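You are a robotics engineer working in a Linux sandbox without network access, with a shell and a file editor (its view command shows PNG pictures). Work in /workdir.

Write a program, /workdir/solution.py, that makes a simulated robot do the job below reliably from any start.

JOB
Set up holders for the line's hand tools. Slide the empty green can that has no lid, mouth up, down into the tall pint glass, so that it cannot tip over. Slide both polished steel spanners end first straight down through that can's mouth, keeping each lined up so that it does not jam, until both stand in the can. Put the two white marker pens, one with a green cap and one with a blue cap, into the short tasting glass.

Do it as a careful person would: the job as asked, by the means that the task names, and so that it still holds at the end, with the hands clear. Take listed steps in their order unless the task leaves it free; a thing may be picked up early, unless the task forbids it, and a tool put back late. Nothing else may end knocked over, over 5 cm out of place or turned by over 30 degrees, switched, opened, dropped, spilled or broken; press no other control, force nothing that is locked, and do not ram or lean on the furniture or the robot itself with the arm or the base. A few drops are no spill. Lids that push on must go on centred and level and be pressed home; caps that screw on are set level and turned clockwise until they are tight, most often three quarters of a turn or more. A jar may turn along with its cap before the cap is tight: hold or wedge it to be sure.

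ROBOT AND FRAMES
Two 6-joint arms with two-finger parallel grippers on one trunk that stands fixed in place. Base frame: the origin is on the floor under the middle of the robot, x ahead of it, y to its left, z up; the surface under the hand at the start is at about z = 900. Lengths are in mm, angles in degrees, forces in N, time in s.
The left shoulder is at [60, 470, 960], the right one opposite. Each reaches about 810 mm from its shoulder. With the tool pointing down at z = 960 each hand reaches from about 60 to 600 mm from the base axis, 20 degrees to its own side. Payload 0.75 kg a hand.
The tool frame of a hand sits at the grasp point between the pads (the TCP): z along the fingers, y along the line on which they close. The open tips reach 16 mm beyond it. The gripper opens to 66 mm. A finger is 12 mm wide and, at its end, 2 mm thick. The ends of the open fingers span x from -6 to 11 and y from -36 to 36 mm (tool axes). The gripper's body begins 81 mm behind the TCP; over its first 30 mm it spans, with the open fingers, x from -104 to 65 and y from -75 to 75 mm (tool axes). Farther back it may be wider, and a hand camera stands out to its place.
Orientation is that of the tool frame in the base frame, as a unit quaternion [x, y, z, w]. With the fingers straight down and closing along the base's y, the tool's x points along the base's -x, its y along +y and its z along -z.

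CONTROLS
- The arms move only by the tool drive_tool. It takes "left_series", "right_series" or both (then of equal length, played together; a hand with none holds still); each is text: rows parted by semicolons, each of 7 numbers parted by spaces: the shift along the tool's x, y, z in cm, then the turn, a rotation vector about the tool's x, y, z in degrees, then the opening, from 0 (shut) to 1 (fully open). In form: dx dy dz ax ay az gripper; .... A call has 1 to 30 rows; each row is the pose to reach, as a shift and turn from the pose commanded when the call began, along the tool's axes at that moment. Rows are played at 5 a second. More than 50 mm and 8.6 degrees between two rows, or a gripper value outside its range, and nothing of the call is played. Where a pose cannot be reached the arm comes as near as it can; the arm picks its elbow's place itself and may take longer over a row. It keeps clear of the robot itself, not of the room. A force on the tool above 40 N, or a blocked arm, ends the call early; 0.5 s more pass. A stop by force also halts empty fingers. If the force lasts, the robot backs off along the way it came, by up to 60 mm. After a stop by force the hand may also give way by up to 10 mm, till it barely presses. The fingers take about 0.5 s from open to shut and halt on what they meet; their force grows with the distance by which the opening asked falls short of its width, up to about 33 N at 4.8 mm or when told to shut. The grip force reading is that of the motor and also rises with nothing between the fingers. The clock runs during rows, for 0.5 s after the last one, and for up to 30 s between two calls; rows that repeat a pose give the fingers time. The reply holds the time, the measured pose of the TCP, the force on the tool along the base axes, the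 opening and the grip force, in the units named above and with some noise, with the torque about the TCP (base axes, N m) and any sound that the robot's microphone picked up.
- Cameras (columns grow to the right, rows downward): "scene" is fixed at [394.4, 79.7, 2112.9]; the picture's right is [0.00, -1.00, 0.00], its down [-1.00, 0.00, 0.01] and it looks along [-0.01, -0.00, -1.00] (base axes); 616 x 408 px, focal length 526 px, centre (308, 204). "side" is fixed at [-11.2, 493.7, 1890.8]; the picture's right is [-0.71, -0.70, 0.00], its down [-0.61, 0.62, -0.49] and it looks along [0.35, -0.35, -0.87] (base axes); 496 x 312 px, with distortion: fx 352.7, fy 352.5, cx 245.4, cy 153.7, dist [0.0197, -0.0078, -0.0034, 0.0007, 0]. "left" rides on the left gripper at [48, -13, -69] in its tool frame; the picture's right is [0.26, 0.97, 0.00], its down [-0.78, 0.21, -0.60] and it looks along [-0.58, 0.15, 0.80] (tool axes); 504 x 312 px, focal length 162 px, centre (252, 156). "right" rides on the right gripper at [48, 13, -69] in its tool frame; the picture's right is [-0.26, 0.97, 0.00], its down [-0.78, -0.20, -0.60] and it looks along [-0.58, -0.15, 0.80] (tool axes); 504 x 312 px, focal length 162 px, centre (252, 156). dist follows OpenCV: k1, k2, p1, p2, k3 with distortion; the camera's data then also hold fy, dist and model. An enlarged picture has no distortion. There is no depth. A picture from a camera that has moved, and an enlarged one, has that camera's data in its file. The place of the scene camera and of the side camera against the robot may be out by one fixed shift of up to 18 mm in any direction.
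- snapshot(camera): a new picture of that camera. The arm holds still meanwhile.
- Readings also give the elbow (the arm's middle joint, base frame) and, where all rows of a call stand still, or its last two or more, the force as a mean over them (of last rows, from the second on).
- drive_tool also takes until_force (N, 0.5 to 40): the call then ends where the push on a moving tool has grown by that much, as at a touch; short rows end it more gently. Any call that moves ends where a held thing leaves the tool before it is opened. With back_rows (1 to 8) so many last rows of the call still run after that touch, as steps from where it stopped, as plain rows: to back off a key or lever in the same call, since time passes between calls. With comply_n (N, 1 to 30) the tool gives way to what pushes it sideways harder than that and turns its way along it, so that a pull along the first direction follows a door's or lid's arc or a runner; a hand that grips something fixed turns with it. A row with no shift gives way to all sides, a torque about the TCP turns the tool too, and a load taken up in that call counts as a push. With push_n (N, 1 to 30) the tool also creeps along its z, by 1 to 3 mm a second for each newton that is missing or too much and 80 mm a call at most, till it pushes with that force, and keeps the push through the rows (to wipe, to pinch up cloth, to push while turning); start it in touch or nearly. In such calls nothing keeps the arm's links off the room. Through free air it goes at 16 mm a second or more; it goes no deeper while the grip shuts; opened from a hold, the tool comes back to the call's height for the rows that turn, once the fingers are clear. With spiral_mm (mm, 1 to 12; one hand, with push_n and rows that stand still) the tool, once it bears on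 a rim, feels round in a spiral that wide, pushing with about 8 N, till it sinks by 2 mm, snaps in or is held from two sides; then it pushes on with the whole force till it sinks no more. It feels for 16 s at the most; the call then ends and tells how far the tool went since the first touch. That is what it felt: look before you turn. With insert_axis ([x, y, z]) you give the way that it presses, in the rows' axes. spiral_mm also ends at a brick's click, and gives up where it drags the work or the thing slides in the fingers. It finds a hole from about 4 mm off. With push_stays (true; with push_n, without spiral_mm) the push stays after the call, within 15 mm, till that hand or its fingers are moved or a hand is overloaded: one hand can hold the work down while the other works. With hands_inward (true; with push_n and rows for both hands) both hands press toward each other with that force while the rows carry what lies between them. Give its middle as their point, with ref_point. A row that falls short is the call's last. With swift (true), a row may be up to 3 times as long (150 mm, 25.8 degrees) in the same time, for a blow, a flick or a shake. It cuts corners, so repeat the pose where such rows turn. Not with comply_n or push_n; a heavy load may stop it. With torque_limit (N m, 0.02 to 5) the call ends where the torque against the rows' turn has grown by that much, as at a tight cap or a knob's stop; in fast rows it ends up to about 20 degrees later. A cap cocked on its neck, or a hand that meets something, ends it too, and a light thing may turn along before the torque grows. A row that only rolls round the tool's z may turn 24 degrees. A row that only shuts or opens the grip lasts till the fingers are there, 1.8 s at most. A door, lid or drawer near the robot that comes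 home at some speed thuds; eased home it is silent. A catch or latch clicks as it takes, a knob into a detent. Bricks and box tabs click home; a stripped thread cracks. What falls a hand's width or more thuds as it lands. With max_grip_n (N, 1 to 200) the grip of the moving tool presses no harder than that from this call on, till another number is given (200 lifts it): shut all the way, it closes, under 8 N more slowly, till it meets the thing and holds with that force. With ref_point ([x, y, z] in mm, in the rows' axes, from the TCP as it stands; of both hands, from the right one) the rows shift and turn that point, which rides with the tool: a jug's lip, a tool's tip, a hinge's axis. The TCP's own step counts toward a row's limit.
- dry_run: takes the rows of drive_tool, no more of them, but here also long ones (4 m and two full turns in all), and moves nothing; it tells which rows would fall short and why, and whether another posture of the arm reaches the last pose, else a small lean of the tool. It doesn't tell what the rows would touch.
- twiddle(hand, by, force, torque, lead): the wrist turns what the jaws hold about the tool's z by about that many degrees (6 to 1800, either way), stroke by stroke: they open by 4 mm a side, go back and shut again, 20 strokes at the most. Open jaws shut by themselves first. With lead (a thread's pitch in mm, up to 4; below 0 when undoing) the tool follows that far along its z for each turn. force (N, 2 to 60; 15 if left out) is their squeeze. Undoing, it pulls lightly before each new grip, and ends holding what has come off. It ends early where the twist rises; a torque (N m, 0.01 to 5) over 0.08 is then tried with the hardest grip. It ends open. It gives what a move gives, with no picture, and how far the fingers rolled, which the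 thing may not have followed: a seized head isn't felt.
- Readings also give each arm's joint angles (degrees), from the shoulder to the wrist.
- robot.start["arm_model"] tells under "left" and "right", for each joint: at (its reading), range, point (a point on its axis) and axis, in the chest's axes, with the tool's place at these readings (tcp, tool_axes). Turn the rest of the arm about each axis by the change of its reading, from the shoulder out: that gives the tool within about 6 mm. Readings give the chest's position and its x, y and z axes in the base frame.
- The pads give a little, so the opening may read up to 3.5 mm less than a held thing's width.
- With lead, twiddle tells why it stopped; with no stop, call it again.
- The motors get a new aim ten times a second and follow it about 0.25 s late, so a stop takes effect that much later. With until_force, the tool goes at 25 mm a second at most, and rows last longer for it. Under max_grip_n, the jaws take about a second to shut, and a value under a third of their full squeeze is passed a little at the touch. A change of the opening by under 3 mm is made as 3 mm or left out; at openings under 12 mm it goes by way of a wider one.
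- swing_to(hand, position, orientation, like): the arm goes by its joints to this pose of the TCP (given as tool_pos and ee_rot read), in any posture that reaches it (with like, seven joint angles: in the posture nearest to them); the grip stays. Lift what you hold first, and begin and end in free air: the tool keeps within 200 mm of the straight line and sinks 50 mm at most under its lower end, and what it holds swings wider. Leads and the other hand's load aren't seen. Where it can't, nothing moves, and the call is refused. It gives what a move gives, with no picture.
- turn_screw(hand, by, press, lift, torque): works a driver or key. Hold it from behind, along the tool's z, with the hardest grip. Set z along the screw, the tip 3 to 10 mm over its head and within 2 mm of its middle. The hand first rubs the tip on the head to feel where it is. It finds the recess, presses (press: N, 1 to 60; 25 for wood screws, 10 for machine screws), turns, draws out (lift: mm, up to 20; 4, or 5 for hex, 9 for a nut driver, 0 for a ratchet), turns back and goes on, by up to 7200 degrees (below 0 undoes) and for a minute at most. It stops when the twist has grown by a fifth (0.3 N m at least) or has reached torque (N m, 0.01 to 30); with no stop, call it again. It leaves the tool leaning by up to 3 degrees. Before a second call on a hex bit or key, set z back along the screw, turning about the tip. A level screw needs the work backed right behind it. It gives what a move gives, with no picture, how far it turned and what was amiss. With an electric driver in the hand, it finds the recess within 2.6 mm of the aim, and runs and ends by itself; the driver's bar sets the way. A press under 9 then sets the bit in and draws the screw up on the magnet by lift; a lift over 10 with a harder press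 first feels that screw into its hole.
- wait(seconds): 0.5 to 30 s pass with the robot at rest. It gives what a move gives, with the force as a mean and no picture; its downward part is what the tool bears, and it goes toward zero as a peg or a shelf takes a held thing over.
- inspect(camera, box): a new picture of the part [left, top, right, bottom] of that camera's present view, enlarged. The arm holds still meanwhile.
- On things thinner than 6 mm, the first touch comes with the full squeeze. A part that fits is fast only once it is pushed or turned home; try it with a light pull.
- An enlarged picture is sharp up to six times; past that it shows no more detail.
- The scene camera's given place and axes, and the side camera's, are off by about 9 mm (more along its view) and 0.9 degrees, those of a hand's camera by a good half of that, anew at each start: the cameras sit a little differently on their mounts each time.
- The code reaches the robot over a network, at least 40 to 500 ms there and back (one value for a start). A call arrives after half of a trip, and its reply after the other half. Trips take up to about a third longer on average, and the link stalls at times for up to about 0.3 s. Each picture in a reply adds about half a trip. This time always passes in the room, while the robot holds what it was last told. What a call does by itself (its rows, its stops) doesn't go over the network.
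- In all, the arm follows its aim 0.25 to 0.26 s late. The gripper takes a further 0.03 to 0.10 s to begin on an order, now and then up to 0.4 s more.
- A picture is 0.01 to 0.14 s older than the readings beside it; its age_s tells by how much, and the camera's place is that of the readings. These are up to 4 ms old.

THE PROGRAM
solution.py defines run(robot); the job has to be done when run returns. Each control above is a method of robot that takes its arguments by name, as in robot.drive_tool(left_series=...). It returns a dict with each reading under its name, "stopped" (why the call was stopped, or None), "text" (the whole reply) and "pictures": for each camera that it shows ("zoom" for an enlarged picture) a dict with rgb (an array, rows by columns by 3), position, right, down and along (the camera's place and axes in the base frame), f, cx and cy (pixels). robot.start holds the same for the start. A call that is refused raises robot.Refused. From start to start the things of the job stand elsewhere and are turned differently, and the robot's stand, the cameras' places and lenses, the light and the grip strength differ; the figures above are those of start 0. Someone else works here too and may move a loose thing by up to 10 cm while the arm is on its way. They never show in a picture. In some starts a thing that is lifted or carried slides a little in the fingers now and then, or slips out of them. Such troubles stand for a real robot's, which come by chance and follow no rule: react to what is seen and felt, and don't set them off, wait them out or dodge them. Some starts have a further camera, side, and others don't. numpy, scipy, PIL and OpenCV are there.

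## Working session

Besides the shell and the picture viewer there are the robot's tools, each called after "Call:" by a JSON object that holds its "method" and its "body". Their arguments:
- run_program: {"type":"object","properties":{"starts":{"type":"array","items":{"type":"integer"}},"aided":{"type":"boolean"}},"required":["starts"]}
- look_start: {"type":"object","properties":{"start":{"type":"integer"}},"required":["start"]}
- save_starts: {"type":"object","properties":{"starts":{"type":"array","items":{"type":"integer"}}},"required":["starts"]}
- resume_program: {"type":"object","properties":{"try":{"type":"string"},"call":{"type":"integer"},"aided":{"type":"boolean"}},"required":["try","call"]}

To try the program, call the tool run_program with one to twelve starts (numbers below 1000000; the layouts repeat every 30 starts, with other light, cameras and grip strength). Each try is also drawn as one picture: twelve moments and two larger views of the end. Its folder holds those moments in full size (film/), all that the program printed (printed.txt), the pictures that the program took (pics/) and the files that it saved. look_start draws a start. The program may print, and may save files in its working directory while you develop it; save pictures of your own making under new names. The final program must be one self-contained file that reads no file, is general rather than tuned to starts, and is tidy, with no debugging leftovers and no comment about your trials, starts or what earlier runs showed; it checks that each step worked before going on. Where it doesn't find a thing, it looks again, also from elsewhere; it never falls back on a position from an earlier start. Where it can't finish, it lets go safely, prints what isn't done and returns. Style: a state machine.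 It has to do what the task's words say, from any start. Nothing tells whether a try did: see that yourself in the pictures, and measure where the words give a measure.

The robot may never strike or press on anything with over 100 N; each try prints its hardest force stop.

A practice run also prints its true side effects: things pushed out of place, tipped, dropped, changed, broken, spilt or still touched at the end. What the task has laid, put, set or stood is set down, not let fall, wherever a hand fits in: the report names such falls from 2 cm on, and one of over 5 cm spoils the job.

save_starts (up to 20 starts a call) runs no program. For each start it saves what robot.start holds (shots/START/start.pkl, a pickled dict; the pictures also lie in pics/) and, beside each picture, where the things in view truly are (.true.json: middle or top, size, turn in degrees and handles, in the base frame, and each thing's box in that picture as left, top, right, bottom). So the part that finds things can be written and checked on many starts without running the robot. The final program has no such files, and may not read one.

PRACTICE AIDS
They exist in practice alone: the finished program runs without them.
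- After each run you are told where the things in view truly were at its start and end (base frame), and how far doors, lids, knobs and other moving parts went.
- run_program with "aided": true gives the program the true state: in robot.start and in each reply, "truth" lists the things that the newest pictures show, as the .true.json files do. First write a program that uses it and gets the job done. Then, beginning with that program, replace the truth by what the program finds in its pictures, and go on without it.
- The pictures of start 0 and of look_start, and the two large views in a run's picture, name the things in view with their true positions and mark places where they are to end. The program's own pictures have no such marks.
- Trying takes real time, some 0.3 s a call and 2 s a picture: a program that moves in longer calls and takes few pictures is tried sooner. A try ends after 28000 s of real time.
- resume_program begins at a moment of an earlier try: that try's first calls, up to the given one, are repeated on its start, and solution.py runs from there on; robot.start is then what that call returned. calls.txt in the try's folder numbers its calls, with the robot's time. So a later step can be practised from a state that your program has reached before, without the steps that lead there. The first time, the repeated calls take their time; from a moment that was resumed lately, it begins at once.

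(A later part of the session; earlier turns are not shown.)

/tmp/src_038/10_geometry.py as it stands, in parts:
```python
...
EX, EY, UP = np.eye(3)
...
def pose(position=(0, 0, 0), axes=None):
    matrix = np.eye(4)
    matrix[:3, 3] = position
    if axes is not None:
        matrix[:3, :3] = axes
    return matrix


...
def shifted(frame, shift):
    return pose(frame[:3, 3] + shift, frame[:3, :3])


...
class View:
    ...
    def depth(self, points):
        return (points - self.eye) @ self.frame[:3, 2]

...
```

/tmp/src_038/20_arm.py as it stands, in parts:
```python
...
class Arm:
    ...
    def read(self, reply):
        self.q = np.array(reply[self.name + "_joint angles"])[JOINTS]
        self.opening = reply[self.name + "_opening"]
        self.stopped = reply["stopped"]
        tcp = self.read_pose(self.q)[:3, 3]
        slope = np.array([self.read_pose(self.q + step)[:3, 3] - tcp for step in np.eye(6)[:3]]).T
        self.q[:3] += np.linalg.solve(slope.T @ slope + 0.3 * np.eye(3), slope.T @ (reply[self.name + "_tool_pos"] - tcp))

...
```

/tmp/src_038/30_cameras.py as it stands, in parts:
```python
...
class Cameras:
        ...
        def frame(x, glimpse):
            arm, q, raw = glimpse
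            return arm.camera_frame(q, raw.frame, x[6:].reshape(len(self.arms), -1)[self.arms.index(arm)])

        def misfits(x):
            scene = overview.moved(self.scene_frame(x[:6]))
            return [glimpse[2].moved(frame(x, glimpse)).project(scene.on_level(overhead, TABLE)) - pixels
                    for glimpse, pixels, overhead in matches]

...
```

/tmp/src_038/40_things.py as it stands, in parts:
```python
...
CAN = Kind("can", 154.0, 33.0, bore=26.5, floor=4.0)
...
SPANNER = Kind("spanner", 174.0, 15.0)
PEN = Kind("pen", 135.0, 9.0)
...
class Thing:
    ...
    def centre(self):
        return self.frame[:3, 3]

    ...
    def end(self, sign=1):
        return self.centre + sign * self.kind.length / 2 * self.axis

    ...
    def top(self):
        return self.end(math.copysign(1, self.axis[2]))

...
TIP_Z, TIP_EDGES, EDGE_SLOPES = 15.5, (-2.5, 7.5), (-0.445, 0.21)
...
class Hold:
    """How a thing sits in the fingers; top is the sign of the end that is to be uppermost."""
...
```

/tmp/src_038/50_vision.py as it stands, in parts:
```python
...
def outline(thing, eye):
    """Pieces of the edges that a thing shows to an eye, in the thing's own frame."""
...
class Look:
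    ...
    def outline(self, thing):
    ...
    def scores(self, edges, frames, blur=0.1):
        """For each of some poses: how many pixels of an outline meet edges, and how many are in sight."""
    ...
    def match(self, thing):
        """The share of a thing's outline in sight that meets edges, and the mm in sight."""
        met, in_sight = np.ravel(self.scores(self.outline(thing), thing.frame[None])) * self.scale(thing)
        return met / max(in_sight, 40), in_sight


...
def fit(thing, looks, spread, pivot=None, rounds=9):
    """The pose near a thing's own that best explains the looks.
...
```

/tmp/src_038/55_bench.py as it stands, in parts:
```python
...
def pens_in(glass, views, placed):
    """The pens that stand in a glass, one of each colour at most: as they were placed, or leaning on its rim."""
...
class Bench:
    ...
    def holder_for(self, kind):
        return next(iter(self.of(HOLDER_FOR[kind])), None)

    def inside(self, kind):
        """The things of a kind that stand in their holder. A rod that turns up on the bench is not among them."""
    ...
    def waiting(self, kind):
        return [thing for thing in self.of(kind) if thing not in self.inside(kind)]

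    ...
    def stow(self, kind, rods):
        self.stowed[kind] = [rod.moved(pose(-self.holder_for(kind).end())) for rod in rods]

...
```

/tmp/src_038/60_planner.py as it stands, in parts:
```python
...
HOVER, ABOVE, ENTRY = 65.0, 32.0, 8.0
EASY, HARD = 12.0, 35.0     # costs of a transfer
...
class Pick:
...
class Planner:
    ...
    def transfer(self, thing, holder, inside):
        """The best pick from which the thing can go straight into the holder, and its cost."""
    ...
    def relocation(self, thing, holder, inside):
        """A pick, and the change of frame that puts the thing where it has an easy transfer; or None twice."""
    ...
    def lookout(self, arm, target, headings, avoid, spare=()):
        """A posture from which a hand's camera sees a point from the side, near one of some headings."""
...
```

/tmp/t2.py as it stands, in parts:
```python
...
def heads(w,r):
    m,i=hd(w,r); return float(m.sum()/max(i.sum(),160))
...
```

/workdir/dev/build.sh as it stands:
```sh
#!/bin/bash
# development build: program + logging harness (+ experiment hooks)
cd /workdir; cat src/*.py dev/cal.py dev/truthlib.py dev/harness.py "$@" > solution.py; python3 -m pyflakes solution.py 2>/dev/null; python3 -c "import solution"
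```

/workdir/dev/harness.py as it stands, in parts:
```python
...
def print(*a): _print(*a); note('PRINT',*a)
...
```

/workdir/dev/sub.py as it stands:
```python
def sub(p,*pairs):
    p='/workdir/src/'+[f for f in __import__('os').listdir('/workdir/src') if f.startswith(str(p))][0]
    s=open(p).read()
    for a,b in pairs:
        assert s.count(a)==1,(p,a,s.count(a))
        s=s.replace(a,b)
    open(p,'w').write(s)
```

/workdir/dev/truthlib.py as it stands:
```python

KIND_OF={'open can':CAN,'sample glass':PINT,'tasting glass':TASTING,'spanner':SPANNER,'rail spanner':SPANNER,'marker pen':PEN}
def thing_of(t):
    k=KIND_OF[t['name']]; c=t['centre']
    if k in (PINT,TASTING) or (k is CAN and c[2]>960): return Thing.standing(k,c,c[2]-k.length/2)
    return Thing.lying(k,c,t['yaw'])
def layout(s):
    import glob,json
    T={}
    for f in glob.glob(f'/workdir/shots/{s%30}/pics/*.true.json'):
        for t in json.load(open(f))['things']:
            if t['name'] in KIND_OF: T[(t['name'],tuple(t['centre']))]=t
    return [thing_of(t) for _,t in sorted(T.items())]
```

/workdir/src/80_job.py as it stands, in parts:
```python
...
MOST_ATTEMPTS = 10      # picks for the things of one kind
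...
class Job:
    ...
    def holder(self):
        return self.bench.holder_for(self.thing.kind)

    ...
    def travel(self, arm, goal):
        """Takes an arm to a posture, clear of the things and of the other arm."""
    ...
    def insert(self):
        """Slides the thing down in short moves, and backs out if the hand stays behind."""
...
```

```bash
cd /workdir; cat dev/mk.sh; cat src/*.py > /tmp/all.py; python3 - <<'E'
import ast,collections,re
src=open('/tmp/all.py').read(); t=ast.parse(src)
loads=collections.Counter(); attrs=collections.Counter()
for n in ast.walk(t):
    if isinstance(n,ast.Name) and isinstance(n.ctx,ast.Load): loads[n.id]+=1
    if isinstance(n,ast.Attribute) and isinstance(n.ctx,ast.Load): attrs[n.attr]+=1
for n in t.body:
    names=[]
    if isinstance(n,(ast.FunctionDef,ast.ClassDef)): names=[n.name]
    elif isinstance(n,ast.Assign): names=[x.id for tg in n.targets for x in ast.walk(tg) if isinstance(x,ast.Name)]
    elif isinstance(n,(ast.Import,ast.ImportFrom)): names=[a.asname or a.name for a in n.names]
    for x in names:
        if not loads[x]: print('unused global',x)
    if isinstance(n,ast.ClassDef):
        for m in n.body:
            if isinstance(m,ast.FunctionDef) and not attrs[m.name] and not m.name.startswith('__'): print('unused method',n.name,m.name)
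            if isinstance(m,ast.AnnAssign) and not attrs[m.target.id]: print('unused field',n.name,m.target.id)
for n in ast.walk(t):
    if isinstance(n,ast.Attribute) and isinstance(n.ctx,ast.Store) and not attrs[n.attr]: print('unused attr',n.attr,n.lineno)
    if isinstance(n,ast.FunctionDef):
        st={x.id for x in ast.walk(n) if isinstance(x,ast.Name) and isinstance(x.ctx,ast.Store)}|{a.arg for a in n.args.args}
        ld={x.id for x in ast.walk(n) if isinstance(x,ast.Name) and isinstance(x.ctx,ast.Load)}
        for x in st-ld-{'_','self','cls'}: print('unused local',n.name,x)
L=src.split('\n'); print(collections.Counter((len(l)+4)//5*5 for l in L if len(l)>110))
for i,l in enumerate(L):
    if len(l)>120: print(i+1,len(l),l.strip()[:60])
E
grep -h "can is no longer\|holder is not where\|not to be seen" runs/0*/log.txt | sed -E 's/^ *[0-9]+ +[0-9.]+ //' | sort | uniq -c
```

```text
#!/bin/bash
cd /workdir; cat "$@" > solution.py
unused method Job survey
unused method Job peer
unused method Job choose
unused method Job approach
unused method Job grasp
unused method Job carry
unused method Job align
unused method Job plumb
unused method Job release
unused method Job verify
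unused method Job recover
unused method Job finish
unused global run
Counter({115: 39, 120: 28, 125: 26, 130: 15, 135: 9})
132 129 return np.array([[self.f, 0, self.centre[0] - 0.5], [0, self
239 125 wrist = np.degrees([math.atan2(m[1, 0], -m[2, 0]), math.acos
287 122 self.q[:3] += np.linalg.solve(slope.T @ slope + 0.3 * np.eye
507 121 view.screens = [part for part in parts if interest is None o
536 131 for corner in itertools.product(*map(np.linspace, low, high 
539 122 ramps = [np.minimum(np.arange(n) + 0.1, np.arange(n)[::-1] +
543 123 total += cv2.warpAffine(weighted, np.column_stack([np.eye(2)
589 122 return [match[0] for match, misfit in zip(matches, misfits(x
704 124 return np.concatenate([np.column_stack([edge + slope * back,
772 128 handle = np.array([(-68.5, -7.5, 2), (-63, -6.5, 2), (-55, -
853 124 cv2.polylines(self.clear, list(edges), False, 0, math.ceil(2
894 135 (u0, u1), (v0, v1) = (np.split(part * zoom + np.float32(cent
895 130 field = cv2.remap(self.field(stage), np.clip((u0 + u1) / 2, 
952 122 """The match of a spanner's outline, and of its heads beyond
954 130 edges, frames, scale = look.outline(spanner), np.array([span
956 122 met, in_sight = np.array([look.scores(edges[part], frames, 0
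974 130 parts = [look.colours(points) for points in (facing(thing, e
975 125 green = max((np.mean(part[:, 1] > 1.03 * part[:, ::2].mean(1
1005 133 steps = 0.5 * (x[b] - x[c]) * (chance.random((500, 1)) < 0.5
1026 123 scores.append(sum(cv2.filter2D(field[..., i], -1, kernel[...
1030 124 return [thing.moved(pose([*(WORK_LOW + 0.75 + 2.25 * peak), 
1061 125 lines = [thing.centre[:2] + np.outer(np.linspace(-0.4, 0.4, 
1069 122 return sum(look.evidence(thing, thing.frame[None], blur / lo
1120 130 guesses.append((leaning_in(glass, PEN, foot * heading(way), 
1132 123 """Whether something now stands out of a holder's mouth that
1161 132 guesses = [leaning_in(can, SPANNER, foot, can.top + (23 - 7 
1164 130 return max(guesses + [fit(guess, looks, [1.5, 2, 2, 10, 2, 2
1258 131 found = [(score - self.mistrust(thing), thing) for score, th
1269 126 marks = cv2.morphologyEx(np.uint8((hsv[..., 1] > 125) & (hsv
1340 124 """The pose of fingers round a spot, with their tips that cl
1365 129 for under, flip, tilt, roll in itertools.product((28, 77, 12
1376 126 """Ways to take a standing can by its body. The gap is wide 
1385 122 yield Pick(cost, [shifted(near, -85 * front), near, grasp], 
1421 123 waiting = [(pick, arm) for arm in self.arms for pick in ways
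1463 131 way = [station(-over - dip, tilt=1.3 * tilt), station(-ENTRY
1464 130 fingers = np.vstack([finger_points(width) for width in np.li
1481 134 put = like or (Put(yaw, self.lane(hold, holder, inside, yaw)
1501 128 key = (pick.arm.name, pick.hold.top, *np.round(pick.hold.up[
1512 122 shoulder = min((arm.shoulder for arm in self.arms), key=lamb
1541 124 for off, dip, distance, roll in itertools.product(range(-45,
1581 126 lifts = [np.array([0, -back, bend, 0, 0, 0]) for back, bend 
1614 122 self.backdrops = []                         # the holder wit
1618 121 self.troubles = (Trouble, robot.Refused, ValueError, IndexEr
1746 121 """The two ends of a lying can look alike from overhead: a h
1767 122 if holder is None or self.attempts[kind] >= MOST_ATTEMPTS or
1770 131 plans = [(*self.planner.transfer(thing, holder, self.bench.i
1772 133 pick, self.detour = self.planner.relocation(self.thing, hold
1831 121 """Takes the other hand to where it sees the holder from the
1838 128 self.travel(self.watcher, self.planner.lookout(self.watcher,
1944 130 self.bench.stow(PEN, {pen.colour: pen for pen in earlier + p
```

```bash
cd /workdir; cat > dev/wrap.py <<'E'
import ast,glob,io,tokenize,sys
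W=120
def wrap_file(p):
    src=open(p).read(); before=ast.dump(ast.parse(src)); L=src.split('\n'); out={}
    toks=list(tokenize.generate_tokens(io.StringIO(src).readline)); stack=[]; cands={}
    for k,t in enumerate(toks):
        r,c=t.start
        if t.type==tokenize.OP and t.string in ')]}': stack.pop()
        if stack and len(L[r-1])>W and toks[k-1].end[0]==r:
            kind=None
            if t.type==tokenize.NAME and t.string=='for': kind=0
            elif t.type==tokenize.NAME and t.string in('if','or','and','else'): kind=0.5
            elif toks[k-1].string==',' and not any(x.string=='for' for x in toks[max(0,k-4):k]): kind=1
            elif t.type==tokenize.OP and t.string in '+-' and L[r-1][c+1]==' ': kind=1.5
            if kind is not None:
                ind=stack[-1][1]+1; a=L[r-1][:c].rstrip(); b=' '*ind+L[r-1][c:]
                if len(a)<=W and len(b)<=W: cands.setdefault(r,[]).append((len(stack)*2+kind-len(a)/400,a,b))
        if t.type==tokenize.OP and t.string in '([{': stack.append(t.start)
    for i,l in enumerate(L):
        if len(l)>W:
            if i+1 in cands:
                _,a,b=min(cands[i+1]); L[i]=a+'\n'+b; print(L[i])
            else: print('HAND',p,i+1,l)
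    new='\n'.join(L); assert ast.dump(ast.parse(new))==before
    if len(sys.argv)>1: open(p,'w').write(new)
for p in sorted(glob.glob('src/*.py')): wrap_file(p)
E
python3 dev/wrap.py
```

```text
        return np.array([[self.f, 0, self.centre[0] - 0.5], [0, self.f, self.centre[1] - 0.5],
                         [0, 0, 1]]) @ self.frame[:3, :3].T
        wrist = np.degrees([math.atan2(m[1, 0], -m[2, 0]), math.acos(np.clip(m[0, 0], -1, 1)),
                            math.atan2(m[0, 1], m[0, 2])])
        self.q[:3] += np.linalg.solve(slope.T @ slope + 0.3 * np.eye(3),
                                      slope.T @ (reply[self.name + "_tool_pos"] - tcp))
        view.screens = [part
                        for part in parts if interest is None or view.depth(part).min() < view.depth(interest) + 25]
        for corner in itertools.product(*map(np.linspace, low, high - tile,
                                             np.ceil((high - low - 12) / (tile - 12)).astype(int))):
                ramps = [np.minimum(np.arange(n) + 0.1, np.arange(n)[::-1] + 0.1).clip(0, 40)
                         for n in part.rgb.shape[:2]]
                total += cv2.warpAffine(weighted, np.column_stack([np.eye(2) * scale, shift]), size,
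                                        flags=cv2.INTER_CUBIC)
        return [match[0]
                for match, misfit in zip(matches, misfits(x)) if np.median(np.linalg.norm(misfit, axis=1)) < 1.2]
    return np.concatenate([np.column_stack([edge + slope * back, side * (opening / 2 + thick + flare * back),
                                            TIP_Z - back])
    handle = np.array([(-68.5, -7.5, 2), (-63, -6.5, 2), (-55, -6, 2), (0, -6, 2), (20, -6.4, 2), (43, -7.2, 2),
                       (60, -9.2, 2)])
            cv2.polylines(self.clear, list(edges), False, 0,
                          math.ceil(2 * view.f / np.linalg.norm(thing.end() - view.eye)))
        (u0, u1), (v0, v1) = (np.split(part * zoom + np.float32(centre - 0.5), 2, 1)
                              for part, centre in zip((x, y), self.view.centre))
        field = cv2.remap(self.field(stage), np.clip((u0 + u1) / 2, -9, 9999), np.clip((v0 + v1) / 2, -9, 9999),
                          cv2.INTER_LINEAR)
HAND src/50_vision.py 206     """The match of a spanner's outline, and of its heads beyond what they meet when slid along, as on a straight edge."""
    edges, frames, scale = look.outline(spanner), np.array([spanner.frame @ pose(shift)
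                                                            for shift in shifts]), look.scale(spanner)
    met, in_sight = np.array([look.scores(edges[part], frames, 0.7 / scale) for part in parts]).transpose(1, 0,
                                                                                                          2) * scale
        parts = [look.colours(points)
                 for points in (facing(thing, eye, range(-60, 75, 6)), place(thing.frame, circle(66, 31.5)))]
        green = max((np.mean(part[:, 1] > 1.03 * part[:, ::2].mean(1) + 1) for part in parts if len(part) > 10),
                    default=1.0)
HAND src/50_vision.py 259         steps = 0.5 * (x[b] - x[c]) * (chance.random((500, 1)) < 0.5) + step * chance.normal(size=(500, 6)) * chance.random((500, 1))
        scores.append(sum(cv2.filter2D(field[..., i], -1, kernel[..., i], borderType=cv2.BORDER_CONSTANT)
                          for i in (0, 1)))
    return [thing.moved(pose([*(WORK_LOW + 0.75 + 2.25 * peak), 0], turn(UP, yaws[turned[tuple(peak)]])))
            for peak in peaks]
    lines = [thing.centre[:2] + np.outer(np.linspace(-0.4, 0.4, 17) * thing.kind.length, thing.axis[:2])
             for thing in (a, b)]
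    return sum(look.evidence(thing, thing.frame[None], blur / look.scale(thing))[0] * look.scale(thing)
               for look in looks)
        guesses.append((leaning_in(glass, PEN, foot * heading(way), glass.end() + rim * heading(way), top),
                        [2.5, 8, 8, 0, 7, 7]))
HAND src/55_bench.py 101     """Whether something now stands out of a holder's mouth that an earlier view did not show; None if they cannot tell."""
    guesses = [leaning_in(can, SPANNER, foot, can.top + (23 - 7 * abs(heading(twist)[1])) * heading(way), top,
                          heading(way + twist))
    return max(guesses + [fit(guess, looks, [1.5, 2, 2, 10, 2, 2], pose(guess.top, guess.frame[:3, :3]), 7)
                          for guess in guesses],
                found = [(score - self.mistrust(thing), thing)
                         for score, thing in candidates(look, model, 4 if kind.bore else 24)]
        marks = cv2.morphologyEx(np.uint8((hsv[..., 1] > 125) & (hsv[..., 2] > 60) & others), cv2.MORPH_OPEN,
                                 np.ones((7, 7)))
HAND src/60_planner.py 58     """The pose of fingers round a spot, with their tips that clear of the bench; and how far past the spot the tips are."""
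    for under, flip, tilt, roll in itertools.product((28, 77, 120), (0, 180), range(-56, 57, 8),
                                                     (0, -12, 12, -22, 22, -32, 32)):
HAND src/60_planner.py 94     """Ways to take a standing can by its body. The gap is wide enough only deep in the fingers, so they come over its top."""
        yield Pick(cost, [shifted(near, -85 * front), near, grasp], shifted(grasp, HOVER * UP), 66.0,
                   Hold(can, grasp, 1))
        waiting = [(pick, arm) for arm in self.arms
                   for pick in ways(thing, heading(bearing(arm.shoulder - thing.centre)))]
        way = [station(-over - dip, tilt=1.3 * tilt), station(-ENTRY - dip, tilt=tilt),
               station(0.45 * floor, aside / 2, lean / 2)]
        fingers = np.vstack([finger_points(width)
                             for width in np.linspace(handling.grips[hold.top].widths[0] + 2, put.width, 3)])
            put = like or (Put(yaw, self.lane(hold, holder, inside, yaw), after) if inside
                           else Put(yaw, np.zeros(3), max(after, 58)))
            key = (pick.arm.name, pick.hold.top, *np.round(pick.hold.up[[0, 2]], 1),
                   round(np.linalg.norm(pick.hold.foot) / 30))
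        shoulder = min((arm.shoulder for arm in self.arms),
                       key=lambda shoulder: np.linalg.norm(shoulder - holder.centre))
        for off, dip, distance, roll in itertools.product(range(-45, 46, 15), (12, 22, 32), range(240, 521, 40),
                                                          (-90, 90)):
        lifts = [np.array([0, -back, bend, 0, 0, 0])
                 for back, bend in ((0, 0), (8, 0), (16, 0), (28, 0), (20, 12), (36, 18))]
HAND src/80_job.py 23         self.backdrops = []                         # the holder without this thing, seen by the watcher and from overhead
        self.troubles = (Trouble, robot.Refused, ValueError, IndexError,
                         cv2.error)     # a fit may fail on a bad picture
HAND src/80_job.py 155         """The two ends of a lying can look alike from overhead: a hand's camera tells the dark mouth from the bottom."""
            if holder is None or self.attempts[kind] >= MOST_ATTEMPTS or (kind is SPANNER
                                                                          and not self.bench.inside(CAN)):
            plans = [(*self.planner.transfer(thing, holder, self.bench.inside(kind)), thing)
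                     for thing in self.bench.waiting(kind)]
            pick, self.detour = self.planner.relocation(self.thing, holder,
                                                        self.bench.inside(kind)) if cost > HARD else (None, None)
HAND src/80_job.py 240         """Takes the other hand to where it sees the holder from the side, and then the thing upright over the holder."""
        self.travel(self.watcher,
                    self.planner.lookout(self.watcher, self.holder.end() + 55 * UP, across, avoid, self.lookouts))
                self.bench.stow(PEN, {pen.colour: pen
                                      for pen in earlier + pens_in(holder, views, [*earlier, expected])}.values())
```

```bash
cd /workdir; python3 - <<'E'
import sys; sys.path.insert(0,'/workdir/dev')
from sub import sub
sub('10',('''        return np.array([[self.f, 0, self.centre[0] - 0.5], [0, self.f, self.centre[1] - 0.5], [0, 0, 1]]) @ self.frame[:3, :3].T
''','''        cx, cy = self.centre - 0.5
        return np.array([[self.f, 0, cx], [0, self.f, cy], [0, 0, 1]]) @ self.frame[:3, :3].T
'''))
sub('30',('''        view.screens = [part for part in parts if interest is None or view.depth(part).min() < view.depth(interest) + 25]
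''','''        farthest = math.inf if interest is None else view.depth(interest) + 25
        view.screens = [part for part in parts if view.depth(part).min() < farthest]
'''),
('''        for corner in itertools.product(*map(np.linspace, low, high - tile, np.ceil((high - low - 12) / (tile - 12)).astype(int))):
''','''        counts = np.ceil((high - low - 12) / (tile - 12)).astype(int)
        for corner in itertools.product(*map(np.linspace, low, high - tile, counts)):
'''),
('''        return [match[0] for match, misfit in zip(matches, misfits(x)) if np.median(np.linalg.norm(misfit, axis=1)) < 1.2]
''','''        return [match[0] for match, misfit in zip(matches, misfits(x))
                if np.median(np.linalg.norm(misfit, axis=1)) < 1.2]
'''))
sub('40',('''    return np.concatenate([np.column_stack([edge + slope * back, side * (opening / 2 + thick + flare * back), TIP_Z - back])
                           for edge, slope in zip(TIP_EDGES, EDGE_SLOPES) for side in (-1, 1)
                           for thick, flare in ((0, 0.08), (2.5, 0.3))])
''','''    return np.vstack([np.column_stack([edge + slope * back, side * (opening / 2 + thick + flare * back), TIP_Z - back])
                      for edge, slope in zip(TIP_EDGES, EDGE_SLOPES) for side in (-1, 1)
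                      for thick, flare in ((0, 0.08), (2.5, 0.3))])
'''))
sub('50',('''    """The match of a spanner's outline, and of its heads beyond what they meet when slid along, as on a straight edge."""
''','''    """The match of a spanner's outline and heads.

    The heads count only beyond what they meet when slid along, as they would on a straight edge."""
'''),
('''    edges, frames, scale = look.outline(spanner), np.array([spanner.frame @ pose(shift) for shift in shifts]), look.scale(spanner)
''','''    frames = np.array([spanner.frame @ pose(shift) for shift in shifts])
    edges, scale = look.outline(spanner), look.scale(spanner)
'''),
('''    met, in_sight = np.array([look.scores(edges[part], frames, 0.7 / scale) for part in parts]).transpose(1, 0, 2) * scale
''','''    met, in_sight = np.stack([look.scores(edges[part], frames, 0.7 / scale) for part in parts], 1) * scale
'''),
('''        steps = 0.5 * (x[b] - x[c]) * (chance.random((500, 1)) < 0.5) + step * chance.normal(size=(500, 6)) * chance.random((500, 1))
''','''        steps = 0.5 * (x[b] - x[c]) * (chance.random((500, 1)) < 0.5)
        steps += step * chance.normal(size=(500, 6)) * chance.random((500, 1))
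'''))
sub('55',('''    """Whether something now stands out of a holder's mouth that an earlier view did not show; None if they cannot tell."""
''','''    """Whether something has come to stand out of a holder's mouth since an earlier view; None if they cannot tell."""
'''),
('''    return max(guesses + [fit(guess, looks, [1.5, 2, 2, 10, 2, 2], pose(guess.top, guess.frame[:3, :3]), 7) for guess in guesses],
               key=support)
''','''    fitted = [fit(guess, looks, [1.5, 2, 2, 10, 2, 2], pose(guess.top, guess.frame[:3, :3]), 7) for guess in guesses]
    return max(guesses + fitted, key=support)
'''))
sub('60',('''    """The pose of fingers round a spot, with their tips that clear of the bench; and how far past the spot the tips are."""
''','''    """The pose of fingers round a spot, their tips that clear of the bench; and how far past the spot the tips are."""
'''),
('''    for under, flip, tilt, roll in itertools.product((28, 77, 120), (0, 180), range(-56, 57, 8), (0, -12, 12, -22, 22, -32, 32)):
''','''    rolls = (0, -12, 12, -22, 22, -32, 32)
    for under, flip, tilt, roll in itertools.product((28, 77, 120), (0, 180), range(-56, 57, 8), rolls):
'''),
('''    """Ways to take a standing can by its body. The gap is wide enough only deep in the fingers, so they come over its top."""
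''','''    """Ways to take a standing can by its body. It fits only deep in the fingers, so they come down over its top."""
'''),
('''        yield Pick(cost, [shifted(near, -85 * front), near, grasp], shifted(grasp, HOVER * UP), 66.0, Hold(can, grasp, 1))
''','''        lift = shifted(grasp, HOVER * UP)
        yield Pick(cost, [shifted(near, -85 * front), near, grasp], lift, 66.0, Hold(can, grasp, 1))
'''),
('''        for off, dip, distance, roll in itertools.product(range(-45, 46, 15), (12, 22, 32), range(240, 521, 40), (-90, 90)):
''','''        distances = range(240, 521, 40)
        for off, dip, distance, roll in itertools.product(range(-45, 46, 15), (12, 22, 32), distances, (-90, 90)):
'''))
sub('80',('''# the holder without this thing, seen by the watcher and from overhead''','''# the holder without this thing: the watcher's view, and overhead'''),
('''        self.troubles = (Trouble, robot.Refused, ValueError, IndexError, cv2.error)     # a fit may fail on a bad picture
''','''        self.troubles = (Trouble, robot.Refused, ValueError, IndexError, cv2.error)     # also of a fit that fails
'''),
('''        """The two ends of a lying can look alike from overhead: a hand's camera tells the dark mouth from the bottom."""
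''','''        """The ends of a lying can look alike from overhead: a hand's camera tells the dark mouth from the bottom."""
'''),
('''            holder = self.bench.holder_for(kind)
            if holder is None or self.attempts[kind] >= MOST_ATTEMPTS or (kind is SPANNER and not self.bench.inside(CAN)):
                continue
            self.planner.blocked_lanes = []
            plans = [(*self.planner.transfer(thing, holder, self.bench.inside(kind)), thing) for thing in self.bench.waiting(kind)]
            self.pick, cost, self.thing = min(plans, key=lambda plan: plan[1], default=(None, 0, None))
            pick, self.detour = self.planner.relocation(self.thing, holder, self.bench.inside(kind)) if cost > HARD else (None, None)
''','''            holder, inside = self.bench.holder_for(kind), self.bench.inside(kind)
            ready = holder is not None and (kind is not SPANNER or self.bench.inside(CAN))
            if not ready or self.attempts[kind] >= MOST_ATTEMPTS:
                continue
            self.planner.blocked_lanes = []
            plans = [(*self.planner.transfer(thing, holder, inside), thing) for thing in self.bench.waiting(kind)]
            self.pick, cost, self.thing = min(plans, key=lambda plan: plan[1], default=(None, 0, None))
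            pick, self.detour = self.planner.relocation(self.thing, holder, inside) if cost > HARD else (None, None)
'''),
('''        """Takes the other hand to where it sees the holder from the side, and then the thing upright over the holder."""
''','''        """Takes the other hand to where it sees the holder from the side, then the thing upright over the holder."""
'''),
('''        self.travel(self.watcher, self.planner.lookout(self.watcher, self.holder.end() + 55 * UP, across, avoid, self.lookouts))
''','''        lookout = self.planner.lookout(self.watcher, self.holder.end() + 55 * UP, across, avoid, self.lookouts)
        self.travel(self.watcher, lookout)
'''),
('''                self.bench.stow(PEN, {pen.colour: pen for pen in earlier + pens_in(holder, views, [*earlier, expected])}.values())
''','''                pens = earlier + pens_in(holder, views, [*earlier, expected])
                self.bench.stow(PEN, {pen.colour: pen for pen in pens}.values())
'''))
E
python3 dev/wrap.py write | grep HAND; python3 - <<'E'
import glob,re
for p in sorted(glob.glob('/workdir/src/*.py')):
    s=open(p).read()
    s=re.sub(r'^# -+ (.*)$',lambda m:'# '+'-'*(97-len(m.group(1)))+' '+m.group(1),s,flags=re.M)
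    s=s.strip('\n')+'\n'+('' if p.endswith('80_job.py') else '\n\n')
    open(p,'w').write(s)
E
cat src/*.py > /tmp/all.py; awk 'length>120' /tmp/all.py | wc -l; wc -l /tmp/all.py; grep -n -B3 -A2 "^# ---" /tmp/all.py | head -40; timeout 500 python3 dev/findtest.py 2>&1 | tail -4
```

```text
0
2054 /tmp/all.py
14-from scipy.spatial.transform import Rotation
15-
16-
17:# ----------------------------------------------------------------------------------------- geometry
18-
19-EX, EY, UP = np.eye(3)
--
160-    return np.stack([x, y, np.full_like(x, z)], -1)
161-
162-
163:# --------------------------------------------------------------------------------------------- arms
164-
165-class Trouble(Exception):
--
406-        self.play([self.command] * (7 if width == 0 else 3), max_grip_n=force)
407-
408-
409:# -------------------------------------------------------------------------- cameras and calibration
410-
411-WORK_LOW, WORK_HIGH = np.array([200.0, -490.0]), np.array([820.0, 520.0])
--
598-                if np.median(np.linalg.norm(misfit, axis=1)) < 1.2]
599-
600-
601:# --------------------------------------------------------------------------------- things and hands
602-
603-@dataclass(frozen=True, eq=False)
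--
753-        return pose(foot - axes @ self.foot, axes)
754-
755-
756:# ------------------------------------------------------------------------------------------- vision
757-
758-# Round things as (place along the axis, radius): what makes their silhouette, and the rings drawn on them.
--
1051-            for peak in peaks]
1052-
1053-
1054:# ----------------------------------------------------------------------------- what is on the bench
1055-
    slices_having_nans = np.isnan(arr[-1, ...])
                                  ~~~^^^^^^^^^
IndexError: index -1 is out of bounds for axis 0 with size 0
```

```bash
cd /workdir; cat dev/findtest.py | head -50; timeout 500 python3 dev/findtest.py 2>&1 | tail -14
```

```text
import sys; sys.path.insert(0,'/workdir/dev')
from heldtest import *
for n,d in logs(sys.argv[1]):
    if not isinstance(d,dict) or not d.get('shots') or not d.get('truth0'): continue
    s=d['shots'][0]; v=mkview(globals(),s['view']); v.screens=getattr(v,'screens',[])
    if v.rgb.shape[1]<1500: continue
    b=Bench(); t0=time.time(); b.search(v,b.missing()); L=Look(v)
    T=[thing_of(t) for t in (s.get('truth0') or d['truth0']) if t['name'] in KIND_OF]
    print(n,round(time.time()-t0,1),[(t.kind.name[:3],round(float(likeness(L,t)),2),round(min(np.linalg.norm(t.centre-u.centre) for u in T if u.kind is t.kind))) for t in b.free],[k.name for k in b.missing()])
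                    overwrite_input=overwrite_input,
                    method=method)
    r = func(a, **kwargs)
    result = _quantile(arr,
                       quantiles=q,
    ...<2 lines>...
                       out=out,
                       weights=wgt)
    slices_having_nans = np.isnan(arr[-1, ...])
                                  ~~~^^^^^^^^^
IndexError: index -1 is out of bounds for axis 0 with size 0
```

```bash
cd /workdir; timeout 550 python3 dev/findtest.py '038_start14[0-2]' 2>&1 | tail -8 | cut -c1-250; dev/build.sh; rm -rf /tmp/src_039; cp -r src /tmp/src_039
```

```text
18 [0.   0.06] [0.46 0.54] [(0.0, 0.59, '038_start140', 43), (0.0, 0.59, '038_start140', 47), (0.0, 0.6, '038_start142', 51), (0.2, 0.54, '038_start141', 24), (0.3, 0.49, '038_start140', 24)]
old,new error [[1.62 2.91 3.17]
 [1.62 2.89 3.17]]
Traceback (most recent call last):
  File "/workdir/dev/findtest.py", line 7, in <module>
    b=Bench(); t0=time.time(); b.search(v,b.missing()); L=Look(v)
                  ^^^^
NameError: name 'time' is not defined. Did you forget to import 'time'?
```

```bash
cd /workdir; sed -i '1s/import sys;/import sys,time;/' dev/findtest.py; timeout 550 python3 dev/findtest.py '038_start14[0-2]' 2>&1 | tail -3 | cut -c1-250
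```

```text
038_start140 5.6 [('can', 0.59, 4), ('pin', 0.71, 6), ('tas', 0.74, 4), ('pen', 0.71, 5), ('pen', 0.48, 2), ('spa', 0.51, 4), ('spa', 0.36, 7)] []
038_start141 5.4 [('can', 0.58, 3), ('pin', 0.58, 4), ('tas', 0.77, 4), ('pen', 0.63, 3), ('pen', 0.59, 2), ('spa', 0.48, 2), ('spa', 0.45, 3)] []
038_start142 5.7 [('can', 0.61, 6), ('pin', 0.72, 6), ('tas', 0.78, 7), ('pen', 0.64, 7), ('pen', 0.45, 5), ('spa', 0.45, 5), ('spa', 0.38, 6)] []
```

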